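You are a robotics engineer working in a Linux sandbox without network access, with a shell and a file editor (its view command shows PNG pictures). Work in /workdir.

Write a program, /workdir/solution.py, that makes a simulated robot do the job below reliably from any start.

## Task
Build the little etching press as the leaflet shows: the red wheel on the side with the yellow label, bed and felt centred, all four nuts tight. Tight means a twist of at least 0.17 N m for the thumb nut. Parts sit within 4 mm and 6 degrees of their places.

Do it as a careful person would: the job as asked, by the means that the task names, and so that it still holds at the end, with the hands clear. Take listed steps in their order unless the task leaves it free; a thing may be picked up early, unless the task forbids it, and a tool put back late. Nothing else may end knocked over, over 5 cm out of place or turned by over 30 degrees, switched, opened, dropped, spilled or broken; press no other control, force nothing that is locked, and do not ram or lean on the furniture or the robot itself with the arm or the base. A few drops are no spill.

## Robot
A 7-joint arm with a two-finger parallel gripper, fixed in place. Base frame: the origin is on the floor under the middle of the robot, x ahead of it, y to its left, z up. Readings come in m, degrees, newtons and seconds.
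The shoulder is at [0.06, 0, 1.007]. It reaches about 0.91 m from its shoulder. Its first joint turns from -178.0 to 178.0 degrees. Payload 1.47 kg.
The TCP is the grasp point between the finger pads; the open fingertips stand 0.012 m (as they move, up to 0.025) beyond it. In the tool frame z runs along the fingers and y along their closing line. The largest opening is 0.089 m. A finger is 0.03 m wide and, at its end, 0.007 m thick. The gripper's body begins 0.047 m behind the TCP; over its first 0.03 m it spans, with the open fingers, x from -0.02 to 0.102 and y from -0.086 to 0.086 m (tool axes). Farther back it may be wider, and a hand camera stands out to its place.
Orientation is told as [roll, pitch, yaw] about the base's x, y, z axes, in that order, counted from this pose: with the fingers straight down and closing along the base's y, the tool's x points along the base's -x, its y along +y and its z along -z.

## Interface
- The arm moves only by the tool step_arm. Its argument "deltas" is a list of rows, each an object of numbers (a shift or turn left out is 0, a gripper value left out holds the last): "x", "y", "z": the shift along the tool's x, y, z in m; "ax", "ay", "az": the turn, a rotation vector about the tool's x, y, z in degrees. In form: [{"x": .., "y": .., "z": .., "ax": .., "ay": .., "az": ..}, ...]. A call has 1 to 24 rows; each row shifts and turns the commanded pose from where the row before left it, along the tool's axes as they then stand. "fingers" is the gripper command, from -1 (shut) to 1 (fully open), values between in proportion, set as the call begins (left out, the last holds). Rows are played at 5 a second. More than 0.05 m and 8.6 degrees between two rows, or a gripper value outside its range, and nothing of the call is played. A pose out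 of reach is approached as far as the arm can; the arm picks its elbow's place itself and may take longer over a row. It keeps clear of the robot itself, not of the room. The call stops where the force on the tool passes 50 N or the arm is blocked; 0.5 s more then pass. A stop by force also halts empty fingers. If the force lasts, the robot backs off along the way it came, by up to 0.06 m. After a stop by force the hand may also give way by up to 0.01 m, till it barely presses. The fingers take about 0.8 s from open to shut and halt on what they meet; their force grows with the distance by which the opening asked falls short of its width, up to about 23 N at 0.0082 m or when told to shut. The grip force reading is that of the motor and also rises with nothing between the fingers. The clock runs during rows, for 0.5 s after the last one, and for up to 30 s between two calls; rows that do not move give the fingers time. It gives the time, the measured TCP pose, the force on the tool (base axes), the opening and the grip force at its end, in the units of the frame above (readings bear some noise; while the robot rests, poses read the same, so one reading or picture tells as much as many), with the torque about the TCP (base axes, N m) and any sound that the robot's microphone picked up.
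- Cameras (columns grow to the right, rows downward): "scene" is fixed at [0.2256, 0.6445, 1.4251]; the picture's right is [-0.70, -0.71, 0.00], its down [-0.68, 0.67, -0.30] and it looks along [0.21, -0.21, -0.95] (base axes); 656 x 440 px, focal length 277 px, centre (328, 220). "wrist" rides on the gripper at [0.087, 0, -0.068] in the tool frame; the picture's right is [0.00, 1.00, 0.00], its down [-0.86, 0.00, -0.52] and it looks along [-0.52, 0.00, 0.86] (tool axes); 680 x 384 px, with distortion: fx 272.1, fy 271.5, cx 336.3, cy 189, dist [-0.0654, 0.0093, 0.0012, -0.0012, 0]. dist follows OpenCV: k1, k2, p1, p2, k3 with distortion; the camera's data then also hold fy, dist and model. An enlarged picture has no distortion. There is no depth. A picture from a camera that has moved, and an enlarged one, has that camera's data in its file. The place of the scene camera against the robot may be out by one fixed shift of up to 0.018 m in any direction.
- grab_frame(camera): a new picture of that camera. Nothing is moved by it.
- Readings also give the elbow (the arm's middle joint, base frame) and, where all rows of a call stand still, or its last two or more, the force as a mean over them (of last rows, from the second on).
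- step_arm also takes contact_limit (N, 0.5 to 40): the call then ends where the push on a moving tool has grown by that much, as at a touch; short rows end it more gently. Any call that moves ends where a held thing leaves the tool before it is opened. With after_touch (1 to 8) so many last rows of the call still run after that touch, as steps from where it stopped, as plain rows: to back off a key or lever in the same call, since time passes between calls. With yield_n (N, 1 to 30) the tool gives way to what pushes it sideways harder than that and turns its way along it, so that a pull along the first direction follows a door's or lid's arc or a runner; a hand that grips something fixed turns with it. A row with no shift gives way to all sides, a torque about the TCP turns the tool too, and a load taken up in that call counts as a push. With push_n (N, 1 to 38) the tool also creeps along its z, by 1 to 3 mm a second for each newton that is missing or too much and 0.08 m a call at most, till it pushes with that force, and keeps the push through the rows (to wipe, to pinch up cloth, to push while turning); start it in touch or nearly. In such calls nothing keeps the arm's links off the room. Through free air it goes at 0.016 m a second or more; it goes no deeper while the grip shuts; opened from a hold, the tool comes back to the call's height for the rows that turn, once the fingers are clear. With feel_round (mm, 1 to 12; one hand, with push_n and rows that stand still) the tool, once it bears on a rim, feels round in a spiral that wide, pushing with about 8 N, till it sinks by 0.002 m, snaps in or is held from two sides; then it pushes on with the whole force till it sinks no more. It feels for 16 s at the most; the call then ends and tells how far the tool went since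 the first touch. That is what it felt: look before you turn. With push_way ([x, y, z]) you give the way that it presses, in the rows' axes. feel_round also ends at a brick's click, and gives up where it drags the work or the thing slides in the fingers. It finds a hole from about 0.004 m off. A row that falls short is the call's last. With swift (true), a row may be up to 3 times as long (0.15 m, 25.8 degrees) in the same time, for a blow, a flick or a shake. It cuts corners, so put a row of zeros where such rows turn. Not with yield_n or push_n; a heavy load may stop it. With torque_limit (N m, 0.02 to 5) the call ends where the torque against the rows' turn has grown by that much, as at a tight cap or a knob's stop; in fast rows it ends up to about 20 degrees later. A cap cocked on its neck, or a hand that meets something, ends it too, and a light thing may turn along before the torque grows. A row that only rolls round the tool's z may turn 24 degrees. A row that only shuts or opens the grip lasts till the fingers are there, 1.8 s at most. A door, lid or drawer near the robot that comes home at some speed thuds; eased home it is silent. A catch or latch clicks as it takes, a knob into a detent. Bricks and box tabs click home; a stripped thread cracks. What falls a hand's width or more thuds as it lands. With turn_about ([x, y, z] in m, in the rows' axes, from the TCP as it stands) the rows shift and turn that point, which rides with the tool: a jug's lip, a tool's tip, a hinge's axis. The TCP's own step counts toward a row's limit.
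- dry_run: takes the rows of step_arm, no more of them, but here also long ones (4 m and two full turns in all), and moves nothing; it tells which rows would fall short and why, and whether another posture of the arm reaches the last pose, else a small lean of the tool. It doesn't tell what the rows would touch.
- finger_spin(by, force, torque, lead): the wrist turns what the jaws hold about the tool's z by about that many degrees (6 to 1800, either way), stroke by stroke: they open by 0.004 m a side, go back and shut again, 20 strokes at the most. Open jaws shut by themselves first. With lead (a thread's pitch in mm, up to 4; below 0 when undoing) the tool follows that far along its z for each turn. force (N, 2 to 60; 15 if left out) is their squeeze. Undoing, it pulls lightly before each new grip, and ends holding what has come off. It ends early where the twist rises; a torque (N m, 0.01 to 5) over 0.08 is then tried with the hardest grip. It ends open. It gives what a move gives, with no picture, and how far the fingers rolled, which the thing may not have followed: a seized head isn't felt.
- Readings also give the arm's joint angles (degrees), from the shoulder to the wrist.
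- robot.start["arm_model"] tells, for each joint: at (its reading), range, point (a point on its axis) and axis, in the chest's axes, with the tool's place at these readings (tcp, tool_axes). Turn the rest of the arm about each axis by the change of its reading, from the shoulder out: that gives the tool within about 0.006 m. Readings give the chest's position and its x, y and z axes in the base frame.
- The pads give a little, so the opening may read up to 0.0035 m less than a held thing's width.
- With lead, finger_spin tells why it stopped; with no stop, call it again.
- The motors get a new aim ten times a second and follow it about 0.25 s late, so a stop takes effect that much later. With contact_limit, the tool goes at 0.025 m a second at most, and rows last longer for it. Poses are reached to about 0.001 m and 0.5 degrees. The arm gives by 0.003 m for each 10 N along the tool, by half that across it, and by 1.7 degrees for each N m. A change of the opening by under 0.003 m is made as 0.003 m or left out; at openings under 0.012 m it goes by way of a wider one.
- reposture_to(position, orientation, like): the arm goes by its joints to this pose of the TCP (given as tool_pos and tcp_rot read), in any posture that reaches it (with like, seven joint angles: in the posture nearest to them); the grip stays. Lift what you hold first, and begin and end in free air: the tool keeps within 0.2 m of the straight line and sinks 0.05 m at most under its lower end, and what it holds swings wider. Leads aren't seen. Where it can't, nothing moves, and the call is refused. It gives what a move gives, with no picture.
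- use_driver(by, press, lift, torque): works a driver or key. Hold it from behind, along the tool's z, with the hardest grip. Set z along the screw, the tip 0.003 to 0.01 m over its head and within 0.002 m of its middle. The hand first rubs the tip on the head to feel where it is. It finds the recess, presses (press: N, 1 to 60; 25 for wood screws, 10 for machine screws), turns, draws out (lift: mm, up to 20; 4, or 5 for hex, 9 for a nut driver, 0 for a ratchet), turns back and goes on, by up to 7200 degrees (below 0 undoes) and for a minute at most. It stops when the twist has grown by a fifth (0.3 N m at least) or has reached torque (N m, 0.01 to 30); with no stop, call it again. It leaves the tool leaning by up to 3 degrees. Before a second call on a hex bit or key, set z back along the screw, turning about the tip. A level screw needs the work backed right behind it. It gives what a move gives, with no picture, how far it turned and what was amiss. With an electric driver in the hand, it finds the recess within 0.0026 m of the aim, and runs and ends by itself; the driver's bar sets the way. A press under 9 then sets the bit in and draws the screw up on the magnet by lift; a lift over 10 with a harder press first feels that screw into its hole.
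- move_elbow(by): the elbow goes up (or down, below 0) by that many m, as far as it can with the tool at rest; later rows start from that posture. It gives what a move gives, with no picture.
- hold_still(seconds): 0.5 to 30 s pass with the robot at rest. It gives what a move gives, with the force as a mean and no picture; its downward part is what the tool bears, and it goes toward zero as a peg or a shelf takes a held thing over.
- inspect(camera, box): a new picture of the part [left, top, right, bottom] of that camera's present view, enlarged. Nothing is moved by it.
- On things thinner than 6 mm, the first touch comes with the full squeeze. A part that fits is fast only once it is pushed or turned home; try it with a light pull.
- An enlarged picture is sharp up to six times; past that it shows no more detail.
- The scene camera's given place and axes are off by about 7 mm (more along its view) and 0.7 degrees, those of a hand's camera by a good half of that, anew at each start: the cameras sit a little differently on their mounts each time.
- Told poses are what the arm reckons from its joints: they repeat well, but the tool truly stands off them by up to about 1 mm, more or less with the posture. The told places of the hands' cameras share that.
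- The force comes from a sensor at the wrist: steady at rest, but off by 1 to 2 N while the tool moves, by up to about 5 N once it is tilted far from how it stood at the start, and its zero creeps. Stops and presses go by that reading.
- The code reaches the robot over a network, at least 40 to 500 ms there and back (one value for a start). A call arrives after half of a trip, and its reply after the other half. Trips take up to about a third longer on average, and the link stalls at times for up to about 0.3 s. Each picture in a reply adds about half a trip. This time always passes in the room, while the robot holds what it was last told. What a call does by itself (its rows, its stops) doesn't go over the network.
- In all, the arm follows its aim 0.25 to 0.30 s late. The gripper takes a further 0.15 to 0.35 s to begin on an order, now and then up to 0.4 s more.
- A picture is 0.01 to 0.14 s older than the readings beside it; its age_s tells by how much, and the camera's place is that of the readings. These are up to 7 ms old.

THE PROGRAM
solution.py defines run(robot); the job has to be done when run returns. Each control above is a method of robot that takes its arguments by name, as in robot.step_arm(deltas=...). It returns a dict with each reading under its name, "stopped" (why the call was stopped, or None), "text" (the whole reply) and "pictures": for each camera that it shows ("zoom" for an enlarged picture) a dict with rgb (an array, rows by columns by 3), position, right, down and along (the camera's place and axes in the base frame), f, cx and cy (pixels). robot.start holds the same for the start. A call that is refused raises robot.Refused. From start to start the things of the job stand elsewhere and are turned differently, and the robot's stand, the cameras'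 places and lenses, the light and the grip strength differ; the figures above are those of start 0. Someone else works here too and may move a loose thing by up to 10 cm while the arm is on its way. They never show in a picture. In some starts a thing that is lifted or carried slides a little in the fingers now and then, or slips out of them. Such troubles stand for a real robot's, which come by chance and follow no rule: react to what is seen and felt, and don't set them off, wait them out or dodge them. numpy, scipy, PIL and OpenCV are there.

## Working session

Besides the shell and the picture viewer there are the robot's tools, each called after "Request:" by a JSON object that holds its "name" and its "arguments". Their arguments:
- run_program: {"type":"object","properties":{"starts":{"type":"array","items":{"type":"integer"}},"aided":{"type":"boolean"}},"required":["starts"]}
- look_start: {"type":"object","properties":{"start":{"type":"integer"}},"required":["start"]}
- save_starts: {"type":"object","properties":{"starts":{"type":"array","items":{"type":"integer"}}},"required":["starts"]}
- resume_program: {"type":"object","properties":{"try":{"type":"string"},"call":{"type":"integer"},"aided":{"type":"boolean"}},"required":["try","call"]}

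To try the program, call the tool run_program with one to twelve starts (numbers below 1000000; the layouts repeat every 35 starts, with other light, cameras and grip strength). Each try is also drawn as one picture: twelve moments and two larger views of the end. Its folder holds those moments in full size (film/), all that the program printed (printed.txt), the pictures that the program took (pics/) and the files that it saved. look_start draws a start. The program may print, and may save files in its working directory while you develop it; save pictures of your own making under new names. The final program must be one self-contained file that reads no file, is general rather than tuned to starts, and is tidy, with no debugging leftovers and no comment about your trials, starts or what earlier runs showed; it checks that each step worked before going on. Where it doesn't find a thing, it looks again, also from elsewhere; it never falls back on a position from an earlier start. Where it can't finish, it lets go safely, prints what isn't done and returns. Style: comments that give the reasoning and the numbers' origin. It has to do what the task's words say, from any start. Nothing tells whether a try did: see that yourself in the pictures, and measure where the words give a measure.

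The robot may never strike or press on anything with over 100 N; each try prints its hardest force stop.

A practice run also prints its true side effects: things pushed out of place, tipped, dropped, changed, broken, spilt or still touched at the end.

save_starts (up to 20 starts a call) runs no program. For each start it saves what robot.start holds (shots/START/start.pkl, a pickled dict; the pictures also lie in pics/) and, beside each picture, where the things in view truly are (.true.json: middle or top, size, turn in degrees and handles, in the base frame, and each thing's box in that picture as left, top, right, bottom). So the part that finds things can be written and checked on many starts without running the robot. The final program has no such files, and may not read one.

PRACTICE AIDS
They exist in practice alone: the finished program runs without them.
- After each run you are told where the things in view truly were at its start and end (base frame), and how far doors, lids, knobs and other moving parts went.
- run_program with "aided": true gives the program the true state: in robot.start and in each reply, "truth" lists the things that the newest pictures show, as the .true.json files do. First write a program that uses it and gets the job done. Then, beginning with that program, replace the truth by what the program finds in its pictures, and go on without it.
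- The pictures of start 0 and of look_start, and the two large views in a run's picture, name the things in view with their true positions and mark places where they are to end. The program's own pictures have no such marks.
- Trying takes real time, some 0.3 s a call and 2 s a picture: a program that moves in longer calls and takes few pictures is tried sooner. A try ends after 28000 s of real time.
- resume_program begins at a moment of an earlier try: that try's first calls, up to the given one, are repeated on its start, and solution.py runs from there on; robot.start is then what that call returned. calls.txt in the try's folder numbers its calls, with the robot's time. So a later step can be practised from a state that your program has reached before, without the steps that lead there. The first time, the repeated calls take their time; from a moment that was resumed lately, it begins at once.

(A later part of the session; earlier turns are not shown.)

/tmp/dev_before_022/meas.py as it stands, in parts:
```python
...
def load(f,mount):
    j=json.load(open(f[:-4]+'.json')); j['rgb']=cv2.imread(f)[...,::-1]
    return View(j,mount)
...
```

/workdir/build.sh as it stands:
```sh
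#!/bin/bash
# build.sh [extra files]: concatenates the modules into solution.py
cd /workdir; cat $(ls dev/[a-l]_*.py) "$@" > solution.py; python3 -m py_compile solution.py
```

```bash
cd /workdir && cat dev/g_scout.py && cat dev/f_world.py | sed -n 1,120p
```

```text
# ---------------------------------------------------------------------------
# Finding things
# ---------------------------------------------------------------------------
# A shape at its true pose matches by 0.4 to 0.8, a paint spot or another part by less than 0.3.
FOUND = 0.33
# Large parts come first, since a small one of the same paint also fits a corner of them.
SEARCH_ORDER = (DRIVE,), (BED,), (FELT,), (ROLLER,), (YOKE,), (BLOCK,), (BEARING, NUT)
REACH = 910  # of the arm, from its shoulder
FRAME_BOX = box((-95, 95), (-46, 46), (0, STUD_Z))


class Scout:
    """Takes the wrist camera round, and keeps the world up to date."""

    def __init__(self, pilot):
        self.pilot, self.arm, self.world = pilot, pilot.arm, pilot.world
        self.refuted = []  # finds that a close look did not bear out
        self.seat = None  # the seat that is being worked on

    def azimuth(self, point):
        return heading(point - self.arm.shoulder)

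    def seen(self, view):
        """The view, with what the jaws hold marked as standing in its way."""
        view.blockers += self.pilot.bodies(view.tool)[1:]
        return view

    def usable(self, tools):
        """The strain of each of these viewpoints; inf where the hand would come near something."""
        tools = np.array(tools)
        strain = np.maximum(self.arm.strain(tools), self.arm.strain(shift(z=40) @ tools))
        return np.array([s if s < 1 and self.pilot.room(T, 25) > 24 else np.inf for s, T in zip(strain, tools)])

    def go_to_first(self, tools):
        """Go to the first of these viewpoints that is easy to reach, or else to the easiest.

        If none can be reached, they are all drawn toward a place where the arm is at ease.
        """
        tools, shoulder = np.array(tools), self.arm.shoulder
        easy = np.r_[shoulder[:2] + 430 * unit(tools[0, :2, 3] - shoulder[:2]), self.world.bench + 330]
        for _ in range(8):
            strain = self.usable(tools)
            if strain.min() < 1:
                return self.pilot.travel(tools[np.maximum(strain, 0.7).argmin()])
            tools[:, :3, 3] += 0.2 * (easy - tools[:, :3, 3])
        raise Mishap("no viewpoint could be reached")

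    def survey(self):
        """Find everything, beginning with no knowledge of the bench."""
        self.world.__init__()
        self.pilot.withdraw()
        self.find_leaflet(self.find_frame())
        views = self.bench_views()
        self.world.top = bench_top(views, self.world.fixtures[LEAFLET].pose, self.world.things())
        self.discover(views)
        self.find_boards(views)
        # A part that has not been found might stand in the hand's way.
        for _ in range(2):
            if any(self.world.missing(seat.shape) for seat in SEATS):
                self.sweep()

    def sweep(self):
        """Look over the whole bench again, from other stations."""
        views = self.bench_views(vary=1)
        self.world.top = bench_top(views, self.world.fixtures[LEAFLET].pose, self.world.things())
        self.update(views)

    def find_frame(self):
        """Look round from above for the green frame, then calibrate on it. Returns the wide views."""
        arm, world = self.arm, self.world
        centre, first = np.r_[arm.shoulder[:2], world.bench], self.azimuth(arm.tool[:3, 3])
        spots = box(*[np.arange(-850, 851, 12)] * 2, np.arange(-15, 86, 25))
        spots = centre + spots[np.abs(np.hypot(*spots.T[:2]) - 550) < 300]
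        for offset in (0, 45, -45, 90, -90, 135, -135):
            views = []
            for side in np.clip(first + offset, -140, 140) + np.array([-12, 12]):
                self.pilot.travel(arm.viewpoint(centre + apply(turn(Z, side), 540 * X), 500, side, 0))
                arm.wood = wood_tone(arm.picture(arm.lens[1], 1).rgb, WOOD)
                views.append(arm.picture(arm.lens[1], 1))
            finds = [locate(FRAME, views, spot, tumbled=False) for spot in blobs(FRAME, views, spots, 3)]
            score, T = max(finds, key=lambda find: find[0], default=(0, None))
            if score > 0.27 and self.measure_frame(T, views):
                return views
        raise Mishap("the press frame was not found")

    def measure_frame(self, T, wide):
        """Look at the frame from three sides; calibrate the camera, and see which side has the label."""
        arm, middle, views, fingers = self.arm, apply(T, FRAME.middle), [], []
        for side, slant in ((100, 35), (0, 20), (-100, 35)):
            self.go_to_first([arm.viewpoint(middle, 420, self.azimuth(middle) + share * side, share * slant, 25)
                              for share in (1, 0.8, 0.6, 0.4)])
            views.append(arm.picture_of(apply(T, FRAME_BOX), 1.2))
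            wide.append(arm.picture(arm.lens[1], 1))
            fingers.append(arm.picture(arm.lens[2] * (0.5, 0.78), 1.9))
        arm.mount[:] = np.eye(4)
        # The dark fingers show best against the brightest ground.
        sight = find_fingers(arm.mount, max(fingers, key=lambda view: np.percentile(view.rgb[view.clear()], 25)))
        poses = scattered(FRAME, T[None], 2000, 10, 4, LEVEL)
        _, T = best_fit(FRAME, poses, [view.crop(middle, 150, 0.7) for view in views], 4, guesses=[T], ways=LEVEL)
        T = calibrate(arm.mount, T, views, [sight], (5, 4, 3, 3, 2, 2, 1.5, 1.5, 1, 1, 1))
        T = max((T, T @ turn(Z, 180)), key=lambda T: label_seen(T, views))
        score = match(FRAME, T, views)
        if score < FOUND or label_seen(T, views) < 0.2:
            return False
        self.world.fixtures[FRAME], self.world.bench = Thing(FRAME, T, score), T[2, 3]
        return True

    def find_leaflet(self, views):
        """The leaflet stands near the frame, and faces the robot more or less."""
        foot, steps = self.world.frame[:3, 3], np.arange(-240, 241, 16)
        poses = np.vstack([pose(turn(Z, self.azimuth(foot) - 90 + a)[:3, :3], foot + box(steps, steps, [0]))
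                           for a in range(-60, 61, 5)])
        crops = [crop for view in views if (crop := view.crop(foot, 900, 0.5))]
        score, T = best_fit(LEAFLET, poses, crops, 10, self.world.things(), ways=FLAT)
        if score < FOUND:
            raise Mishap("the leaflet was not found")
        self.world.fixtures[LEAFLET] = Thing(LEAFLET, T, score)

    def bench_views(self, vary=0):
        """Panoramas from a zigzag along the bench, so that each thing is seen with parallax both ways.

        With vary, the stations are moved at random, to see into what was hidden before.
        """
        leaflet, views = self.world.fixtures[LEAFLET].pose, []
        stations = [(-290, 22), (-95, -5), (95, 22), (290, -5)] + vary * RANDOM.uniform(-1, 1, (4, 2)) * (70, 15)
        if apply(inv(leaflet), self.arm.tool[:3, 3])[0] > 0:  # begin at the nearer end
            stations = stations[::-1]
        for x, slant in stations:
            target = apply(leaflet, (x, -110, 0))
            side = heading(leaflet[:3, 1]) + vary * RANDOM.uniform(-30, 30)
            self.go_to_first([self.arm.viewpoint(target, 420, side, s)
                              for s in sorted(range(-20, 41, 3), key=lambda s: abs(s - slant))])
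            views.append(self.seen(self.arm.panorama()))
        return views

    def views_round(self, spot, distance=290):
        """Panoramas of that spot on the bench from three sides."""
        target = np.r_[spot[:2], self.world.bench + 20]
        sides = self.azimuth(target) + RANDOM.uniform(-20, 20) + np.array([-90, 0, 90])
        views = []
        for side in sides:
            self.go_to_first([self.arm.viewpoint(target, distance + more, side + turned, slant)
                              for more in (0, 100) for turned in (0, 30, -30) for slant in (20, 8, -8)])
            views.append(self.seen(self.arm.panorama()))
        return views

    def find_boards(self, views):
        """The boards lie square to the leaflet, each under most of its parts."""
        world, leaflet, steps = self.world, self.world.fixtures[LEAFLET].pose, np.arange(-130, 131, 8)
        reliefs = [crop.relief() for view in views if (crop := view.crop(world.frame[:3, 3], 900, 1))]
        large = (DRIVE, ROLLER, BED, FELT)
        for board in (ROLLER_BOARD, FITTINGS_BOARD):
            middles = [part.middle for part in world.parts if (part.shape in large) == (board is ROLLER_BOARD)]
            if not middles:
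                raise Mishap(f"no part of the {board.name} was found")
            spots = np.r_[np.median(middles, 0)[:2], world.bench] + box(steps, steps, [0])
            poses = np.vstack([pose((turn(Z, a) @ leaflet)[:3, :3], spots) for a in (-4, 0, 4)])
            score, T = best_fit(board, poses, reliefs, 4, world.things(), ways=FLAT, colour=False)
            world.fixtures[board] = Thing(board, T, score)

    def discover(self, views):
        """Search the views for the parts that are missing.

        A fair match is taken only after more spots have been tried for a good one. The part that
        is being fitted may have fallen into its seat, or onto a part of like colour, where it makes
        no blob of its own. So the seat and the boards' rests are searched first, and such parts last.
        """
        world, leaflet = self.world, self.world.fixtures[LEAFLET].pose
        (left, near, _), (right, far, _) = world.top.min(0), world.top.max(0)
        spots = np.vstack([apply(leaflet, box(np.arange(left, right, 4), np.arange(near, far, 4), (8, 16, 24, 34, 50))),
                           apply(world.frame, box(np.arange(-96, 97, 4), np.arange(-48, 49, 4), range(62, 125, 10)))])
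        spots = spots[np.linalg.norm(spots - self.arm.shoulder, axis=1) < REACH]
        within = [(world.top, leaflet), (FRAME_BOX * 1.2, world.frame)]
        for shapes in SEARCH_ORDER:
            rounds = [(0.48, False), (0.41, False), (FOUND, False)]
            places = [(shape, T) for shape in shapes for T in world.homes(shape)]
            if self.seat and self.seat.shape in shapes:
                rounds.append((FOUND, True))
                places.append((self.seat.shape, world.frame @ self.seat.pose))
            tried, finds = [], [self.find(shape, views, apply(T, telling_patch(shape)[0]), [T])
                                for shape, T in places if world.missing(shape) > 0]
            for enough, anywhere in rounds:
                if not (wanted := [shape for shape in shapes if world.missing(shape) > 0]):
                    break
                count = sum(map(world.missing, wanted)) + (8 if anywhere else 2)
                known = [world.fixtures[LEAFLET]] if anywhere else world.things()
                seeds = [seed for seed in blobs(wanted[0], views, spots, count + len(tried), known, within)
                         if all(np.linalg.norm(seed - old) > 6 for old in tried)][:count]
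                tried += seeds
                finds += [self.find(shape, views, seed) for seed in seeds for shape in wanted]
                for find in sorted(finds, key=lambda find: -find.score):
                    if find.score > enough and world.missing(find.shape) > 0 and self.plausible(find):
                        world.parts.append(find)

    def find(self, shape, views, spot, guesses=()):
        score, T = locate(shape, views, spot, self.world.things(), guesses)
        return Thing(shape, T, score)

    def plausible(self, find):
        """A new find lies on the bench, is no known thing over again, and has not been refuted."""
        parts, points = self.world.parts, apply(find.pose, find.shape.cloud)
        shared = max(((other.distance(points, 2) < 1.5).mean() for other in parts), default=0)
        twice = any(min(other.distance([find.middle], 4), find.distance([other.middle], 4)) < 3
                    for other in parts + self.refuted if other.shape.paints == find.shape.paints)
        return self.world.on_bench(*find) and shared < 0.6 and not twice

    def update(self, views):
        """Bring the frame and the loose parts up to date from new panoramas."""
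        world = self.world
        if not self.follow_frame(views):
            self.refind_frame(views)
        for part in world.loose():
            crops, others = cropped(part.shape, views, part.middle), world.things(part)
            if any(view.shows(apply(part.pose, part.shape.cloud), others).mean() > 0.5 for view in crops):
                T = fit(part.shape, part.pose, crops, (2, 1.5, 1, 1), others)
                if match(part.shape, T, crops, others) < 0.8 * FOUND:
                    world.parts.remove(part)
        self.discover(views)

    def follow_frame(self, views):
        """Follow a small shift of the frame. False if the views show that it is not where it was."""
        world = self.world
        others = world.things(world.fixtures[FRAME])
        if sum(len(shown_edges(FRAME, world.frame, view, others)) for view in views) < 200:
            return True
        T = fit(FRAME, world.frame, views, (3, 2, 1.5, 1, 0.7, 0.7), others, stiffness([3, 3, 0.05, 0.01, 0.01, 2]))
        if agreement(FRAME, T, views, others) < 0.25:
            return False
        world.move_frame(T)
        return True

    def refind_frame(self, views):
        """Search for the frame up to 12 cm from where it was."""
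        world = self.world
        poses = scattered(FRAME, world.frame[None], 20000, 70, 30, FLAT)
        crops = [crop for view in views if (crop := view.crop(world.frame[:3, 3], 220, 1.5))]
        score, T = best_fit(FRAME, poses, crops, 4, guesses=[world.frame], ways=FLAT)
        if score > 0.2:
            world.move_frame(max((T, T @ turn(Z, 180)), key=lambda T: label_seen(T, crops)))

    def best_viewpoints(self, part):
        """The two viewpoints that together tell most of the part's pose, the nearer one first."""
        arm, shape = self.arm, part.shape
        for distance in 160 + 1.3 * shape.radius + np.array([0, 80, 160]):
            tools = np.array([arm.viewpoint(part.middle, distance, side, slant)
                              for side in np.arange(0, 360, 24) + RANDOM.uniform(0, 24) for slant in (8, 25, 42)])
            strain = self.usable(tools)
            tools, strain = tools[strain < 1], strain[strain < 1]
            if len(tools) >= 8:
                break
        if len(tools) < 2:
            if not part.seat:
                self.refute(part)
            raise Mishap(f"the {shape.name} lies out of reach")
        others = self.world.things(part)
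        H = np.array([information(shape, part.pose, (T @ arm.camera)[:3, 3], others) for T in tools])
        # A quarter turn of the wrist is thought worth half as much knowledge of one coordinate.
        rolls = arm.solve(tools)[:, 6]
        effort = np.abs(rolls[:, None] - arm.joints[6]) + np.abs(rolls[:, None] - rolls)
        knowledge = np.linalg.slogdet(H[:, None] + H + 100 * FREE)[1]
        merit = knowledge - effort / 200 - 2 * (strain[:, None] ** 2 + strain ** 2)
        np.fill_diagonal(merit, -np.inf)
        return tools[list(np.unravel_index(merit.argmax(), merit.shape))]

    def close_views(self, part):
        """Two close views of the part's place. Where the frame is near, that is followed as well."""
        arm, world, shape = self.arm, self.world, part.shape
        close, wide = [], []
        for tool in self.best_viewpoints(part):
            self.pilot.travel(tool)
            close.append(arm.picture_of(apply(part.pose, box(*zip(shape.low - 10, shape.high + 10))), 1.1))
            if (np.abs(apply(inv(world.frame), part.middle)[:2]) < (95, 50)).all():
                wide.append(arm.picture_of(apply(world.frame, FRAME_BOX), 1))
        if not self.follow_frame(wide):
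            raise Mishap("the frame has moved", world.frame[:3, 3])
        return close

    def refute(self, part):
        self.world.parts.remove(part)
        self.refuted.append(part)

    def examine(self, part):
        """Measure a loose part's pose from close by."""
        shape, views, others = part.shape, self.close_views(part), self.world.things(part)
        score, T = locate(shape, views, apply(part.pose, telling_patch(shape)[0]), others, [part.pose])
        if score < FOUND or not self.world.on_bench(shape, T):
            self.refute(part)
            raise Mishap(f"the {shape.name} is not where it was", part.middle)
        # Upside down a part may have much the same outline, so that is given a fair try.
        upset = fit(shape, T @ about(shape.middle, turn(X, 180)), views, (1, 0.7, 0.5, 0.4), others)
        part.pose, part.score = max((T, upset), key=lambda T: match(shape, T, views, others, 0.25)), score

    def follow_slabs(self, slabs):
        """See where the bed and the felt now lie in the frame. They can only have slid.

        The felt's end is easily mistaken for the bed's, 30 mm on, so the longer
        a slide is, the better it has to fit.
        """
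        views = self.close_views(slabs[0])
        for slab in slabs:
            shape, local, others = slab.shape, inv(self.world.frame) @ slab.pose, self.world.things(slab)
            flat = self.world.frame @ shift(*local[:2, 3]) @ slab.seat.pose @ turn(Z, heading(local[:3, 0]))
            finds = [best_fit(shape, scattered(shape, (flat @ shift(x))[None], 500, 3, 3, FLAT), views, 1.5, others,
                              [flat], FLAT) for x in range(-24, 25, 12)]
            slab.pose = max(finds, key=lambda find: find[0] * (1 - gap(find[1], flat)[0] / 100))[1]


# ---------------------------------------------------------------------------
# What is known of the bench, and moving clear of it
# ---------------------------------------------------------------------------
class Seat:
    """A part's place in the frame's axes. It may be let go up to drop mm above it."""

    def __init__(self, shape, x, y, z, drop):
        self.shape, self.pose, self.drop = shape, shift(x, y, z), drop


# The leaflet's steps in their order. Each height is the sum of the parts below.
# The slot is deeper than the fingers are long, so a bearing slides the last bit by
# itself; and the lips beside the bed keep the fingers from going all the way down.
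# The nuts go on crosswise, so that each yoke bar is soon held.
SEATS = [
    *(Seat(BEARING, 0, y, SLOT_Z, 12) for y in (CHEEK_Y, -CHEEK_Y)),
    Seat(DRIVE, 0, 0, 33.5, 2),
    Seat(BED, 0, 0, REST_Z, 6),
    Seat(FELT, 0, 0, 52.5, 6),
    Seat(ROLLER, 0, 0, 68.5, 2),
    *(Seat(BLOCK, 0, y, 76.5, 4) for y in (CHEEK_Y, -CHEEK_Y)),
    *(Seat(YOKE, 0, y, POST_Z, 4) for y in (CHEEK_Y, -CHEEK_Y)),
    *(Seat(NUT, i * STUD_X, j * CHEEK_Y, 101, 0) for i, j in ((1, 1), (-1, -1), (1, -1), (-1, 1))),
]

# Where the boards' risers and cradles take the larger parts.
HOMES = {BED: (ROLLER_BOARD, [(-30, 69.5, RISER_Z)]), FELT: (ROLLER_BOARD, [(-60, -35, RISER_Z)]),
         ROLLER: (ROLLER_BOARD, [(32, -35, 30)]), DRIVE: (ROLLER_BOARD, [(88, -15, 38)]),
         YOKE: (FITTINGS_BOARD, [(-53, 70, RISER_Z), (53, 70, RISER_Z)])}


class Thing:
    """A shape at a pose; it unpacks as that pair."""

    def __init__(self, shape, T, score=0.0):
        self.shape, self.pose, self.score = shape, T, score
        self.seat = None  # the seat that it has been seen in
        self.width = None  # the width by which it is held
        self.tight = False
        self.tries = 0

    def __iter__(self):
        return iter((self.shape, self.pose))

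    @property
    def middle(self):
        return apply(self.pose, self.shape.middle)

    def distance(self, points, reach):
        return self.shape.distance(apply(inv(self.pose), points), reach)

    def offset(self, goal):
        """By how many mm and degrees it is off that pose, as far as its symmetry lets one tell."""
        shape, local = self.shape, inv(goal) @ self.pose
        degrees = min(gap(local, S)[1] if shape.axis is None else angle((local @ S)[:3, :3] @ shape.axis, shape.axis)
                      for S in shape.twins)
        return np.linalg.norm(apply(local, shape.middle) - shape.middle), degrees


def clearance(body, T, things, reach):
    """The distance from the body at T to the nearest of the things, up to reach."""
    least = reach
    for shape, U in things:
        local = inv(T) @ U
        if body.distance(apply(local, [shape.middle]), shape.radius + reach)[0] < shape.radius + reach - 0.1:
            least = min(least, body.distance(apply(local, shape.cloud), reach).min(),
                        shape.distance(apply(inv(local), body.corners), reach).min())
    return least


class World:
    """The things found so far."""

    def __init__(self):
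        self.bench = 750.0  # a usual table height, till the frame has been measured
        self.top = None  # the bench top's corners in the leaflet's axes
        self.fixtures = {}  # the frame, the leaflet and the boards, by shape
        self.parts = []
        self.load = None  # the part in the jaws, with its pose in tool axes
        self.blocked = []  # tool poses on the way to which the hand has met something unknown

    @property
    def frame(self):
        return self.fixtures[FRAME].pose

    def things(self, but=None):
        return [thing for thing in (*self.fixtures.values(), *self.parts) if thing is not but]

    def loose(self, but=None):
        return [part for part in self.parts if not part.seat and part is not but]

    def missing(self, shape):
        known = [part for part in (*self.parts, self.load) if part and part.shape is shape]
        return sum(seat.shape is shape for seat in SEATS) - len(known)

    def homes(self, shape):
        """The poses in which the boards take that shape, once they have been found."""
        board, spots = HOMES.get(shape, (None, ()))
        return [self.fixtures[board].pose @ shift(*spot) for spot in spots if board in self.fixtures]

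    def on_bench(self, shape, T):
        """Whether a part could lie there: over the bench top, and not behind the leaflet."""
        leaflet, corners = self.fixtures[LEAFLET].pose, apply(T, shape.corners)
        middle = apply(inv(leaflet) @ T, shape.middle)[:2]
        return ((middle > self.top.min(0)[:2]).all() and (middle < self.top.max(0)[:2]).all()
                and corners[:, 2].min() > self.bench - 8
                and in_sight(corners + 3 * Z, apply(leaflet, (0, -300, 300)), [(LEAFLET, leaflet)]).all())

    def move_frame(self, T):
        change = T @ inv(self.frame)
        self.fixtures[FRAME].pose = T
        for part in self.parts:
            if part.seat:
                part.pose = change @ part.pose

    def room(self, body, T, reach, but=None):
        """How far the body at T is from the bench and from all things on it, up to reach."""
        return min(apply(T, body.corners)[:, 2].min() - self.bench, clearance(body, T, self.things(but), reach))
```

```bash
cd /workdir && cat dev/c_shapes.py && cp solution.py dev/solution_run025.py && ./build.sh dev/x_debug.py && ls runs | tail -20
```

```text
# ---------------------------------------------------------------------------
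# The kit. All sizes were measured by fitting these shapes to close pictures.
# Standing parts have their origin in the middle of their underside, rollers
# in the middle of their barrel.
# ---------------------------------------------------------------------------
CHEEK_Y, STUD_X = 37.0, 27.0  # middle of a cheek, and of a stud
SLOT_Z, REST_Z, POST_Z, STUD_Z = 21.5, 46.5, 93.0, 109.0  # slot floor, bed rests, cheek tops, stud tips
BOARD_Z, RISER_Z = 8.0, 17.0


def frame_shape():
    """The bed runs along x, and the yellow label lies on the side of -y."""
    post = prism([(8.45, 9.6), (36, 9.6), (36, POST_Z), (10.3, POST_Z), (8.45, 89.7)], 1, 32.05, 41.95)
    sill = box((-8.45, 8.45), (32.05, 41.95), (9.6, SLOT_Z))
    rest = box((61.2, 70.8), (-32.8, 32.8), (9.6, REST_Z - 5))
    pad = box((61.2, 70.8), (-32.8, 32.8), (REST_Z - 5, REST_Z))
    lip = prism([(27.5, REST_Z), (32.8, REST_Z), (32.8, 50.9), (29.8, 50.9)], 0, 61.2, 70.8)
    stud = lathe([(3, POST_Z), (3, STUD_Z - 2), (2, STUD_Z)], 18) + (STUD_X, CHEEK_Y, 0)
    base = box((-94.4, 94.4), (-45.4, 45.4), (3.2, 9.6))
    label = box((42.9, 91.2), (-45.1, -34), (9.5, 9.95))
    return Shape("frame", [("green", [base] + mirrored([post], X, Y) + mirrored([sill], Y) + mirrored([rest], X)),
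                           ("grey", mirrored([pad], X) + mirrored([lip, stud], X, Y)), ("yellow", [label])], spacing=3)


def slider_shape(name, colour, notched):
    """A body that fits the slot, between two flanges that are chamfered underneath."""
    top = 8 if notched else 16
    flange = prism([(6.6, 0), (8.5, 0), (8.5, top), (5.5, top), (5.5, 1.9)], 0, -12, 12)
    solids = mirrored([flange], Y) + [box((-8, 8), (-5.5, 5.5), (0, top))]
    if notched:
        ear = prism([(4.3, 8), (12, 8), (12, 16), (7.2, 16), (4.3, 12.4)], 1, 5.5, 8.5)
        wall = prism([(4.3, 8), (8, 8), (8, 16), (7.2, 16), (4.3, 12.4)], 1, -5.5, 5.5)
        solids += mirrored([ear], X, Y) + mirrored([wall], X)
    return Shape(name, [(colour, solids)], spacing=1, flips=[Z], rests=(-Z, X, -X, Y, -Y, Z), widths=(24, 17, 16))


def drum(radius, a, b, chamfer=1.2, sides=24):
    """A cylinder along y from a to b."""
    profile = [(radius - chamfer, a), (radius, a + chamfer), (radius, b - chamfer), (radius - chamfer, b)]
    return lathe(profile, sides)[:, [0, 2, 1]]


def hole(radius, x, z):
    return lathe([(radius, z)]) + (x, 0, 0), Z if z else -Z


def slab_shape(name, colour, length, width, height, rests=(-Z, Z), **more):
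    slab = box((-length / 2, length / 2), (-width / 2, width / 2), (0, height))
    return Shape(name, [(colour, [slab])], flips=(X, Y, Z), rests=rests, **more)


def roller_board_shape():
    """The board with two V cradles for each roller and two risers each for bed and felt."""
    solids = [box((-120, 120), (-105, 105), (0, BOARD_Z))]
    for x, middle, top in ((32, -35, 24), (88, -15, 32)):
        half = prism([(0, BOARD_Z), (14, BOARD_Z), (14, top), (12, top), (0, top - 9)], 1, 17, 23)
        solids += [s + (x, middle, 0) for s in mirrored([half], X, Y)]
    for x, y, reach in ((-60, -35, 35), (-30, 69.5, 55)):
        solids += [s + (x, y, 0) for s in mirrored([box((reach - 4, reach + 4), (-20, 20), (BOARD_Z, RISER_Z))], X)]
    return Shape("roller board", [("wood", solids)], spacing=3)


def fittings_board_shape():
    """The board with two risers for each yoke bar."""
    risers = [box((x - 3, x + 3), (65, 75), (BOARD_Z, RISER_Z)) for x in (39, 67)]
    board = box((-110, 110), (-105, 105), (0, BOARD_Z))
    return Shape("fittings board", [("wood", [board] + mirrored(risers, X))], spacing=3)


def rounded(half, low, high, radius):
    """The outline of a plate with round corners."""
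    return [(side * (half - radius + radius * np.cos(a)), z)
            for side in (-1, 1) for a in np.radians([0, 30, 60, 90])
            for z in (high - radius + radius * np.sin(a), low + radius - radius * np.sin(a))]


FRAME = frame_shape()
BEARING = slider_shape("bearing", "brass", True)
BLOCK = slider_shape("pressure block", "blue", False)
BARREL = drum(13, -27.2, 27.2, sides=36)
DRIVE = Shape("drive roller", [("red", [drum(27, -66.2, -56.2, sides=48)]),
                               ("grey", [BARREL, drum(3.7, -56.2, 46.7, 0.5), drum(7.4, -69.2, -66.2, 0.5)])],
              spacing=1.5, axis=Y, widths=(26, 0, 0), weight=3)
ROLLER = Shape("top roller", [("grey", [BARREL, drum(3.7, -42, 42, 0.5)] + mirrored([drum(7.8, 33.1, 41.1)], Y))],
               spacing=1.5, flips=[Z], axis=Y, widths=(26, 0, 0), weight=2.5)
BED = slab_shape("bed", "grey", 170, 54, 6, spacing=3, widths=(0, 54, 0), weight=1.5)
FELT = slab_shape("felt", "cream", 110, 52, 2.8, spacing=2.5, widths=(0, 52, 0))
YOKE = slab_shape("yoke bar", "grey", 72, 14, 7.8, rests=(-Z, Y, -Y, Z), spacing=1.5, widths=(72, 14, 8),
                  marks=[hole(3.7, x, z) for x in (-27.2, 27.2) for z in (0, 7.8)])
NUT = Shape("thumb nut", [("brass", [lathe([(12.5, 6), (12.5, 14), (11.55, 15)], 36), lathe([(8.1, 0), (8.1, 6)])])],
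            [hole(4.35, 0, 15), hole(4.35, 0, 0)], 1, axis=Z, rests=(-Z, X, Z), widths=(0, 25, 15))
ROLLER_BOARD, FITTINGS_BOARD = roller_board_shape(), fittings_board_shape()
# The leaflet's panel leans back from its foot, which is taken as the origin.
LEAFLET = Shape("leaflet", [("paper", [prism([(0, 0), (3, 0), (155, 264), (152, 264)], 0, -212, 212)])], spacing=6)


def fingertip(opening):
    """How far the fingertips stand beyond the TCP. Each finger swings on a 55 mm link."""
    return np.sqrt(55 ** 2 - (opening / 2 - 8.9) ** 2) - 29.6


def finger_shape(opening):
    """Both fingers in tool axes, exactly enough to calibrate the camera on: a pad on a plate."""
    pad = prism(rounded(14.6, -35, -1.5, 2.6), 1, 0.05, 2.15)
    plate = prism(rounded(15.8, -36, 0, 3.85), 1, 2.15, 7.1)
    solids = mirrored([s + (0, opening / 2, fingertip(opening)) for s in (pad, plate)], Y)
    shape = Shape("fingers", [("grey", solids)], spacing=1)
    shape.keep_edges(shape.point[:, 2] > fingertip(opening) - 28)  # farther back the links join in
    return shape


@functools.lru_cache(None)
def hand(opening, whole=True):
    """The hand's outer form in tool axes: all of it, or only the jaws that its camera sees."""
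    y, z = opening / 2, fingertip(opening)
    pad = box((-14.6, 14.6), (y, y + 3), (z - 36, z - 1.5))
    plate = prism([(-15.8, z - 36), (-15.8, z - 2.3), (-13.5, z), (13.5, z), (15.8, z - 2.3), (15.8, z - 36)],
                  1, y + 2.15, y + 7.1)
    back = prism([(y + 5, z - 8), (y + 7.1, z - 8), (y + 14.2, z - 12), (y + 20, z - 44), (y + 5, z - 44)], 0, -8, 8)
    link = prism([(y + 3, z - 36), (y + 20, z - 36), (y + 42, z - 46), (y + 42, z - 66), (50, -77), (0, -47)],
                 0, -20, 20)
    palm = box((-20, 20), (-52, 52), (-77, -47))
    body = np.vstack([box((-20, 20), (-52, 52), (-77,)), box((-42, 42), (-55, 55), (-110, -160))])
    wrist = lathe([(50, -160), (65, -200), (65, -310)], 12)
    camera = box((68, 103), (-22, 22), (-90, -50))
    strut = np.vstack([box((68, 103), (-12, 12), (-90, -70)), box((20,), (-12, 12), (-150, -90))])
    socket = box((-60, -20), (-19, 19), (-120, -77))  # the dark box opposite the camera
    return Solids(mirrored([pad, plate, back, link], Y) + ([palm, body, wrist, camera, strut, socket] if whole else []))
023_start79
023_start80
023_start82
023_start83
024_start105
024_start108
024_start114
024_start115
024_start85
024_start86
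024_start88
024_start89
025_start20
025_start21
025_start22
025_start23
025_start24
025_start25
025_start26
025_start27
```

Request:
{"name": "run_program", "arguments": {"starts": [26,27,131,132], "aided": true}}

```text
start 26: the program ran to its end; ended at 1976 s after 587 calls; force stops 0; side effects: none; picture: runs/026_start26/film.png
truly, at the start (base frame, m): press frame middle [0.475, 0.468, 0.795], turned -47.0 degrees; drive roller middle [0.281, 0.452, 0.763], turned 93.0 degrees; press bed middle [0.288, 0.67, 0.76], turned -45.0 degrees; felt pad middle [0.192, 0.617, 0.758], turned -45.0 degrees; top roller middle [0.258, 0.551, 0.77], turned -45.0 degrees; brass bearing middle [0.551, 0.231, 0.756], turned 144.0 degrees; pressure block middle [0.658, 0.243, 0.756], turned 40.0 degrees; yoke bar middle [0.618, 0.339, 0.761], turned -45.0 degrees; brass bearing middle [0.623, 0.261, 0.756], turned -110.0 degrees; pressure block middle [0.636, 0.133, 0.756], turned -135.0 degrees; yoke bar middle [0.693, 0.264, 0.761], turned -45.0 degrees; thumb nut middle [0.451, 0.298, 0.747], turned 134.0 degrees; thumb nut middle [0.499, 0.243, 0.755], turned 50.0 degrees; thumb nut middle [0.597, 0.199, 0.755], turned -48.0 degrees; thumb nut middle [0.805, 0.202, 0.747], turned 100.0 degrees; roller board middle [0.26, 0.599, 0.756], turned -45.0 degrees
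truly, at the end (base frame, m): press frame middle [0.475, 0.468, 0.795], turned -47.0 degrees; drive roller middle [0.467, 0.461, 0.774], turned -47.0 degrees; press bed middle [0.475, 0.469, 0.79], turned -47.0 degrees; felt pad middle [0.475, 0.469, 0.794], turned -47.0 degrees; top roller middle [0.475, 0.468, 0.809], turned -47.0 degrees; brass bearing middle [0.448, 0.443, 0.77], turned 133.0 degrees; pressure block middle [0.502, 0.493, 0.824], turned 133.0 degrees; yoke bar middle [0.501, 0.493, 0.837], turned -47.0 degrees; brass bearing middle [0.502, 0.493, 0.77], turned -48.0 degrees; pressure block middle [0.448, 0.443, 0.824], turned 133.0 degrees; yoke bar middle [0.448, 0.443, 0.837], turned -47.0 degrees; thumb nut middle [0.52, 0.474, 0.849], turned -173.0 degrees; thumb nut middle [0.429, 0.463, 0.849], turned 164.0 degrees; thumb nut middle [0.466, 0.423, 0.849], turned 75.0 degrees; thumb nut middle [0.483, 0.513, 0.849], turned -164.0 degrees; press leaflet middle [0.595, 0.581, 0.873], turned -45.0 degrees
The press is built.

start 27: the program ran to its end; ended at 1959 s after 559 calls; force stops 0; side effects: none; picture: runs/026_start27/film.png
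truly, at the start (base frame, m): press frame middle [0.43, 0.493, 0.795], turned -50.0 degrees; drive roller middle [0.267, 0.549, 0.778], turned -44.0 degrees; press bed middle [0.25, 0.7, 0.76], turned -44.0 degrees; felt pad middle [0.155, 0.646, 0.758], turned -44.0 degrees; top roller middle [0.221, 0.582, 0.77], turned -44.0 degrees; brass bearing middle [0.472, 0.362, 0.751], turned 63.0 degrees; pressure block middle [0.591, 0.271, 0.756], turned -45.0 degrees; yoke bar middle [0.583, 0.375, 0.761], turned -45.0 degrees; brass bearing middle [0.554, 0.308, 0.756], turned -45.0 degrees; pressure block middle [0.655, 0.13, 0.748], turned 45.0 degrees; yoke bar middle [0.658, 0.3, 0.761], turned -45.0 degrees; thumb nut middle [0.47, 0.301, 0.755], turned -45.0 degrees; thumb nut middle [0.508, 0.263, 0.755], turned -45.0 degrees; thumb nut middle [0.546, 0.225, 0.755], turned -45.0 degrees; thumb nut middle [0.666, 0.214, 0.749], turned 10.0 degrees; roller board middle [0.222, 0.629, 0.756], turned -44.0 degrees
truly, at the end (base frame, m): press frame middle [0.43, 0.494, 0.795], turned -51.0 degrees; drive roller middle [0.423, 0.488, 0.774], turned -50.0 degrees; press bed middle [0.431, 0.494, 0.79], turned -51.0 degrees; felt pad middle [0.428, 0.493, 0.794], turned -47.0 degrees; top roller middle [0.43, 0.494, 0.809], turned -50.0 degrees; brass bearing middle [0.459, 0.518, 0.77], turned 129.0 degrees; pressure block middle [0.458, 0.517, 0.824], turned 129.0 degrees; yoke bar middle [0.459, 0.518, 0.837], turned -51.0 degrees; brass bearing middle [0.402, 0.471, 0.77], turned 129.0 degrees; pressure block middle [0.401, 0.47, 0.825], turned 129.0 degrees; yoke bar middle [0.402, 0.47, 0.837], turned -51.0 degrees; thumb nut middle [0.476, 0.496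, 0.849], turned 54.0 degrees; thumb nut middle [0.384, 0.491, 0.849], turned -110.0 degrees; thumb nut middle [0.419, 0.449, 0.849], turned -2.0 degrees; thumb nut middle [0.441, 0.538, 0.849], turned -17.0 degrees; press leaflet middle [0.533, 0.647, 0.873], turned -46.0 degrees
The press is built.

start 131: the program ran to its end; ended at 1863 s after 549 calls; force stops 0; side effects: none; picture: runs/026_start131/film.png
truly, at the start (base frame, m): press frame middle [0.475, 0.468, 0.795], turned -47.0 degrees; drive roller middle [0.281, 0.452, 0.763], turned 93.0 degrees; press bed middle [0.288, 0.67, 0.76], turned -45.0 degrees; felt pad middle [0.192, 0.617, 0.758], turned -45.0 degrees; top roller middle [0.258, 0.551, 0.77], turned -45.0 degrees; brass bearing middle [0.551, 0.231, 0.756], turned 144.0 degrees; pressure block middle [0.658, 0.243, 0.756], turned 40.0 degrees; yoke bar middle [0.618, 0.339, 0.761], turned -45.0 degrees; brass bearing middle [0.623, 0.261, 0.756], turned -110.0 degrees; pressure block middle [0.636, 0.133, 0.756], turned -135.0 degrees; yoke bar middle [0.693, 0.264, 0.761], turned -45.0 degrees; thumb nut middle [0.451, 0.298, 0.747], turned 134.0 degrees; thumb nut middle [0.499, 0.243, 0.755], turned 50.0 degrees; thumb nut middle [0.597, 0.199, 0.755], turned -48.0 degrees; thumb nut middle [0.805, 0.202, 0.747], turned 100.0 degrees; fittings board middle [0.606, 0.252, 0.748], turned -45.0 degrees
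truly, at the end (base frame, m): press frame middle [0.475, 0.468, 0.795], turned -47.0 degrees; drive roller middle [0.467, 0.461, 0.774], turned -47.0 degrees; press bed middle [0.475, 0.468, 0.79], turned -47.0 degrees; felt pad middle [0.474, 0.468, 0.794], turned -47.0 degrees; top roller middle [0.475, 0.468, 0.809], turned -47.0 degrees; brass bearing middle [0.448, 0.443, 0.77], turned -47.0 degrees; pressure block middle [0.502, 0.494, 0.824], turned 133.0 degrees; yoke bar middle [0.501, 0.493, 0.837], turned -47.0 degrees; brass bearing middle [0.502, 0.494, 0.77], turned -46.0 degrees; pressure block middle [0.447, 0.443, 0.824], turned -47.0 degrees; yoke bar middle [0.448, 0.443, 0.837], turned -47.0 degrees; thumb nut middle [0.52, 0.474, 0.849], turned 173.0 degrees; thumb nut middle [0.429, 0.463, 0.849], turned 154.0 degrees; thumb nut middle [0.466, 0.423, 0.849], turned 52.0 degrees; thumb nut middle [0.483, 0.513, 0.849], turned -168.0 degrees; press leaflet middle [0.595, 0.581, 0.873], turned -45.0 degrees
The press is built.

start 132: the program ran to its end; ended at 1966 s after 628 calls; force stops 0; side effects: none; picture: runs/026_start132/film.png
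truly, at the start (base frame, m): press frame middle [0.43, 0.493, 0.795], turned -50.0 degrees; drive roller middle [0.267, 0.549, 0.778], turned -44.0 degrees; press bed middle [0.25, 0.7, 0.76], turned -44.0 degrees; felt pad middle [0.155, 0.646, 0.758], turned -44.0 degrees; top roller middle [0.221, 0.582, 0.77], turned -44.0 degrees; brass bearing middle [0.472, 0.362, 0.751], turned 63.0 degrees; pressure block middle [0.591, 0.271, 0.756], turned -45.0 degrees; yoke bar middle [0.583, 0.375, 0.761], turned -45.0 degrees; brass bearing middle [0.554, 0.308, 0.756], turned -45.0 degrees; pressure block middle [0.655, 0.13, 0.748], turned 45.0 degrees; yoke bar middle [0.658, 0.3, 0.761], turned -45.0 degrees; thumb nut middle [0.47, 0.301, 0.755], turned -45.0 degrees; thumb nut middle [0.508, 0.263, 0.755], turned -45.0 degrees; thumb nut middle [0.546, 0.225, 0.755], turned -45.0 degrees; thumb nut middle [0.666, 0.214, 0.749], turned 10.0 degrees; fittings board middle [0.571, 0.288, 0.748], turned -45.0 degrees
truly, at the end (base frame, m): press frame middle [0.43, 0.493, 0.795], turned -50.0 degrees; drive roller middle [0.421, 0.486, 0.774], turned -50.0 degrees; press bed middle [0.431, 0.492, 0.79], turned -50.0 degrees; felt pad middle [0.429, 0.493, 0.794], turned 129.0 degrees; top roller middle [0.431, 0.493, 0.809], turned -50.0 degrees; brass bearing middle [0.401, 0.47, 0.77], turned -51.0 degrees; pressure block middle [0.459, 0.517, 0.824], turned -50.0 degrees; yoke bar middle [0.459, 0.517, 0.837], turned -50.0 degrees; pressure block middle [0.401, 0.469, 0.824], turned -50.0 degrees; yoke bar middle [0.402, 0.47, 0.837], turned -50.0 degrees; thumb nut middle [0.476, 0.496, 0.849], turned 109.0 degrees; thumb nut middle [0.384, 0.491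, 0.849], turned 119.0 degrees; thumb nut middle [0.419, 0.449, 0.849], turned 114.0 degrees; thumb nut middle [0.441, 0.538, 0.849], turned 56.0 degrees; press leaflet middle [0.533, 0.647, 0.873], turned -46.0 degrees; roller board middle [0.222, 0.63, 0.756], turned -44.0 degrees
Looking again: the bearing has been moved.
Looking again: the fingers met something beside the bearing.
The press is built.
```

```bash
cd /workdir && cat > dev/t45.py <<'EOF'
# felt/bed/roller truth in frame coords at each dump
import pickle,glob,sys,os,numpy as np
np.set_printoptions(suppress=True,precision=1)
def rel(T,n):
    if n not in T: return '-'
    F=T['press frame']; a=np.radians(F['yaw']); R=np.array([[np.cos(a),np.sin(a)],[-np.sin(a),np.cos(a)]])
    d=R@(1000*(np.array(T[n]['centre'])-F['centre'])[:2]); return '(%5.1f %5.1f z%.1f %4.1f° t%s)'%(*d,1000*T[n]['centre'][2]-740,(T[n]['yaw']-F['yaw']+90)%180-90,T[n]['tilt'])
for f in sorted(glob.glob(sys.argv[1]+'/d*.pkl')):
    L=pickle.load(open(f,'rb'))['truth']
    T={t['name']:t for t in L}
    if 'press frame' in T and 'felt pad' in T and np.hypot(*(np.array(T['felt pad']['centre'])-T['press frame']['centre'])[:2])<.03:
        F=T['press frame']
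        print(os.path.basename(f)[:22].ljust(22),*[n[:4]+rel(T,n) for n in ('felt pad','press bed','top roller','drive roller')], 1000*np.array(F['centre'])[:2], F['yaw'])
EOF
python dev/t45.py runs/026_start27; grep -n "seat 4" runs/026_start27/log.txt
```

```text
d016_hand_felt.pkl     felt( -1.4  -0.1 z101.0  0.0° t0) pres( -0.1   1.4 z50.0  0.0° t0) top (-202.5 -102.9 z30.0  6.0° t0) driv( -1.2 -10.8 z34.0  0.0° t0) [430. 493.] -50.0
d017_ex_felt.pkl       felt( -0.8   0.6 z54.0  0.0° t0) pres( -0.1   1.4 z50.0  0.0° t0) top (-202.5 -102.9 z30.0  6.0° t0) driv( -0.5 -10.0 z34.0  0.0° t8) [430. 493.] -50.0
d018_ex_toproller.pkl  felt( -0.8   0.6 z54.0  0.0° t0) pres( -0.1   1.4 z50.0  0.0° t0) top (-202.5 -102.9 z30.0  6.0° t0) driv( -0.5 -10.0 z34.0  0.0° t8) [430. 493.] -50.0
d019_hand_toproller.pk felt( -0.8   0.6 z54.0  0.0° t0) pres( -0.1   1.4 z50.0  0.0° t0) top ( -0.1   1.4 z108.0  0.0° t0) driv( -0.5 -10.0 z34.0  0.0° t8) [430. 493.] -50.0
d020_ex_toproller.pkl  felt( -0.8   0.6 z54.0  0.0° t0) pres( -0.1   1.4 z50.0  0.0° t0) top ( -0.1   1.4 z69.0  0.0° t5) driv( -0.5 -10.0 z34.0  0.0° t8) [430. 493.] -50.0
d022_ex_pressureblock. felt( -0.8   0.6 z54.0  0.0° t0) pres( -0.1   1.4 z50.0  0.0° t0) top ( -0.1   1.4 z69.0  0.0° t5) driv( -0.5 -10.0 z34.0  0.0° t8) [430. 493.] -50.0
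d023_hand_pressurebloc felt( -0.8   0.6 z54.0  0.0° t0) pres( -0.1   1.4 z50.0  0.0° t0) top ( -0.1   1.4 z69.0  0.0° t5) driv( -0.5 -10.0 z34.0  0.0° t8) [430. 493.] -50.0
d024_ex_pressureblock. felt( -0.8   0.6 z54.0  0.0° t0) pres( -0.1   1.4 z50.0  0.0° t0) top ( -0.1   1.4 z69.0  0.0° t7) driv( -0.5 -10.0 z34.0  0.0° t8) [430. 493.] -50.0
d025_ex_pressureblock. felt( -0.8   0.6 z54.0  0.0° t0) pres( -0.1   1.4 z50.0  0.0° t0) top ( -0.1   1.4 z69.0  0.0° t7) driv( -0.5 -10.0 z34.0  0.0° t8) [430. 493.] -50.0
d026_hand_pressurebloc felt( -0.8   0.6 z54.0  0.0° t0) pres( -0.1   1.4 z50.0  0.0° t0) top ( -0.1   1.4 z69.0  0.0° t7) driv( -0.5 -10.0 z34.0  0.0° t8) [430. 493.] -50.0
d027_ex_pressureblock. felt( -0.8   0.6 z54.0  0.0° t0) pres( -0.1   1.4 z50.0  0.0° t0) top ( -0.1   1.4 z69.0  0.0° t7) driv( -0.5 -10.0 z34.0  0.0° t8) [430. 493.] -50.0
d028_ex_yokebar.pkl    felt( -0.8   0.6 z54.0  0.0° t0) pres( -0.1   1.4 z50.0  0.0° t0) top ( -0.1   1.4 z69.0  0.0° t7) driv( -0.5 -10.0 z34.0  0.0° t8) [430. 493.] -50.0
d029_hand_yokebar.pkl  felt( -0.8   0.6 z54.0  0.0° t0) pres( -0.1   1.4 z50.0  0.0° t0) top ( -0.1   1.4 z69.0  0.0° t7) driv( -0.5 -10.0 z34.0  0.0° t8) [430. 493.] -50.0
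d030_ex_yokebar.pkl    felt( -0.8   0.6 z54.0  0.0° t0) pres( -0.1   1.4 z50.0  0.0° t0) top ( -0.1   1.4 z69.0  0.0° t7) driv( -0.5 -10.0 z34.0  0.0° t8) [430. 493.] -50.0
d031_ex_yokebar.pkl    felt( -0.8   0.6 z54.0  0.0° t0) pres( -0.1   1.4 z50.0  0.0° t0) top ( -0.1   1.4 z69.0  0.0° t7) driv( -0.5 -10.0 z34.0  0.0° t8) [430. 493.] -50.0
d032_hand_yokebar.pkl  felt( -0.8   0.6 z54.0  0.0° t0) pres( -0.1   1.4 z50.0  0.0° t0) top ( -0.1   1.4 z69.0  0.0° t7) driv( -0.5 -10.0 z34.0  0.0° t8) [430. 493.] -50.0
d033_ex_yokebar.pkl    felt( -0.8   0.6 z54.0  0.0° t0) pres( -0.1   1.4 z50.0  0.0° t0) top ( -0.1   1.4 z69.0  0.0° t7) driv( -0.5 -10.0 z34.0  0.0° t8) [430. 493.] -50.0
d034_ex_thumbnut.pkl   felt( -0.8   0.6 z54.0  0.0° t0) pres( -0.1   1.4 z50.0  0.0° t0) top ( -0.1   1.4 z69.0  0.0° t7) driv( -0.5 -10.0 z34.0  0.0° t8) [430. 493.] -50.0
d035_hand_thumbnut.pkl felt( -0.8   0.6 z54.0  0.0° t0) pres( -0.1   1.4 z50.0  0.0° t0) top ( -0.1   1.4 z69.0  0.0° t7) driv( -0.5 -10.0 z34.0  0.0° t8) [430. 493.] -50.0
d036_ex_thumbnut.pkl   felt( -0.6  -0.8 z54.0  1.0° t0) pres(  0.6   0.8 z50.0  0.0° t0) top (  1.3   1.5 z69.0  0.0° t7) driv(  0.1  -9.2 z34.0  0.0° t8) [430. 494.] -50.0
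d037_ex_thumbnut.pkl   felt( -0.6  -0.8 z54.0  1.0° t0) pres(  0.6   0.8 z50.0  0.0° t0) top (  0.6   0.8 z69.0  0.0° t7) driv(  0.1  -9.2 z34.0  0.0° t8) [430. 494.] -50.0
d038_ex_thumbnut.pkl   felt( -0.6  -0.8 z54.0  1.0° t0) pres(  0.6   0.8 z50.0  0.0° t0) top (  0.6   0.8 z69.0  0.0° t7) driv(  0.1  -9.2 z34.0  0.0° t8) [430. 494.] -50.0
d039_hand_thumbnut.pkl felt( -0.6  -0.8 z54.0  1.0° t0) pres(  0.6   0.8 z50.0  0.0° t0) top (  0.6   0.8 z69.0  0.0° t7) driv(  0.1  -9.2 z34.0  0.0° t8) [430. 494.] -50.0
d040_ex_thumbnut.pkl   felt( -0.5  -2.2 z54.0  3.0° t0) pres(  0.6   0.8 z50.0  0.0° t0) top (  0.6   0.8 z69.0  1.0° t7) driv(  0.3  -9.2 z34.0  1.0° t8) [430. 494.] -51.0
d041_ex_thumbnut.pkl   felt( -0.5  -2.2 z54.0  3.0° t0) pres(  0.6   0.8 z50.0  0.0° t0) top (  0.6   0.8 z69.0  1.0° t7) driv(  0.3  -9.2 z34.0  1.0° t8) [430. 494.] -51.0
d042_hand_thumbnut.pkl felt( -0.5  -2.2 z54.0  3.0° t0) pres(  0.6   0.8 z50.0  0.0° t0) top (  0.6   0.8 z69.0  1.0° t7) driv(  0.3  -9.2 z34.0  1.0° t8) [430. 494.] -51.0
d043_ex_thumbnut.pkl   felt( -0.5  -2.2 z54.0  4.0° t0) pres(  0.6   0.8 z50.0  0.0° t0) top (  0.0   0.0 z69.0  1.0° t7) driv(  0.3  -9.2 z34.0  1.0° t8) [430. 494.] -51.0
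d044_ex_thumbnut.pkl   felt( -0.5  -2.2 z54.0  4.0° t0) pres(  0.6   0.8 z50.0  0.0° t0) top (  0.0   0.0 z69.0  1.0° t7) driv(  0.3  -9.2 z34.0  1.0° t8) [430. 494.] -51.0
d045_hand_thumbnut.pkl felt( -0.5  -2.2 z54.0  4.0° t0) pres(  0.6   0.8 z50.0  0.0° t0) top (  0.0   0.0 z69.0  1.0° t7) driv(  0.3  -9.2 z34.0  1.0° t8) [430. 494.] -51.0
d046_ex_thumbnut.pkl   felt( -0.5  -2.2 z54.0  4.0° t0) pres(  0.6   0.8 z50.0  0.0° t0) top (  0.0   0.0 z69.0  1.0° t7) driv(  0.3  -9.2 z34.0  1.0° t8) [430. 494.] -51.0
65:   406 == seat 4 felt 1 cpu 108
72:   477 == seat 4 felt 2 cpu 114
```

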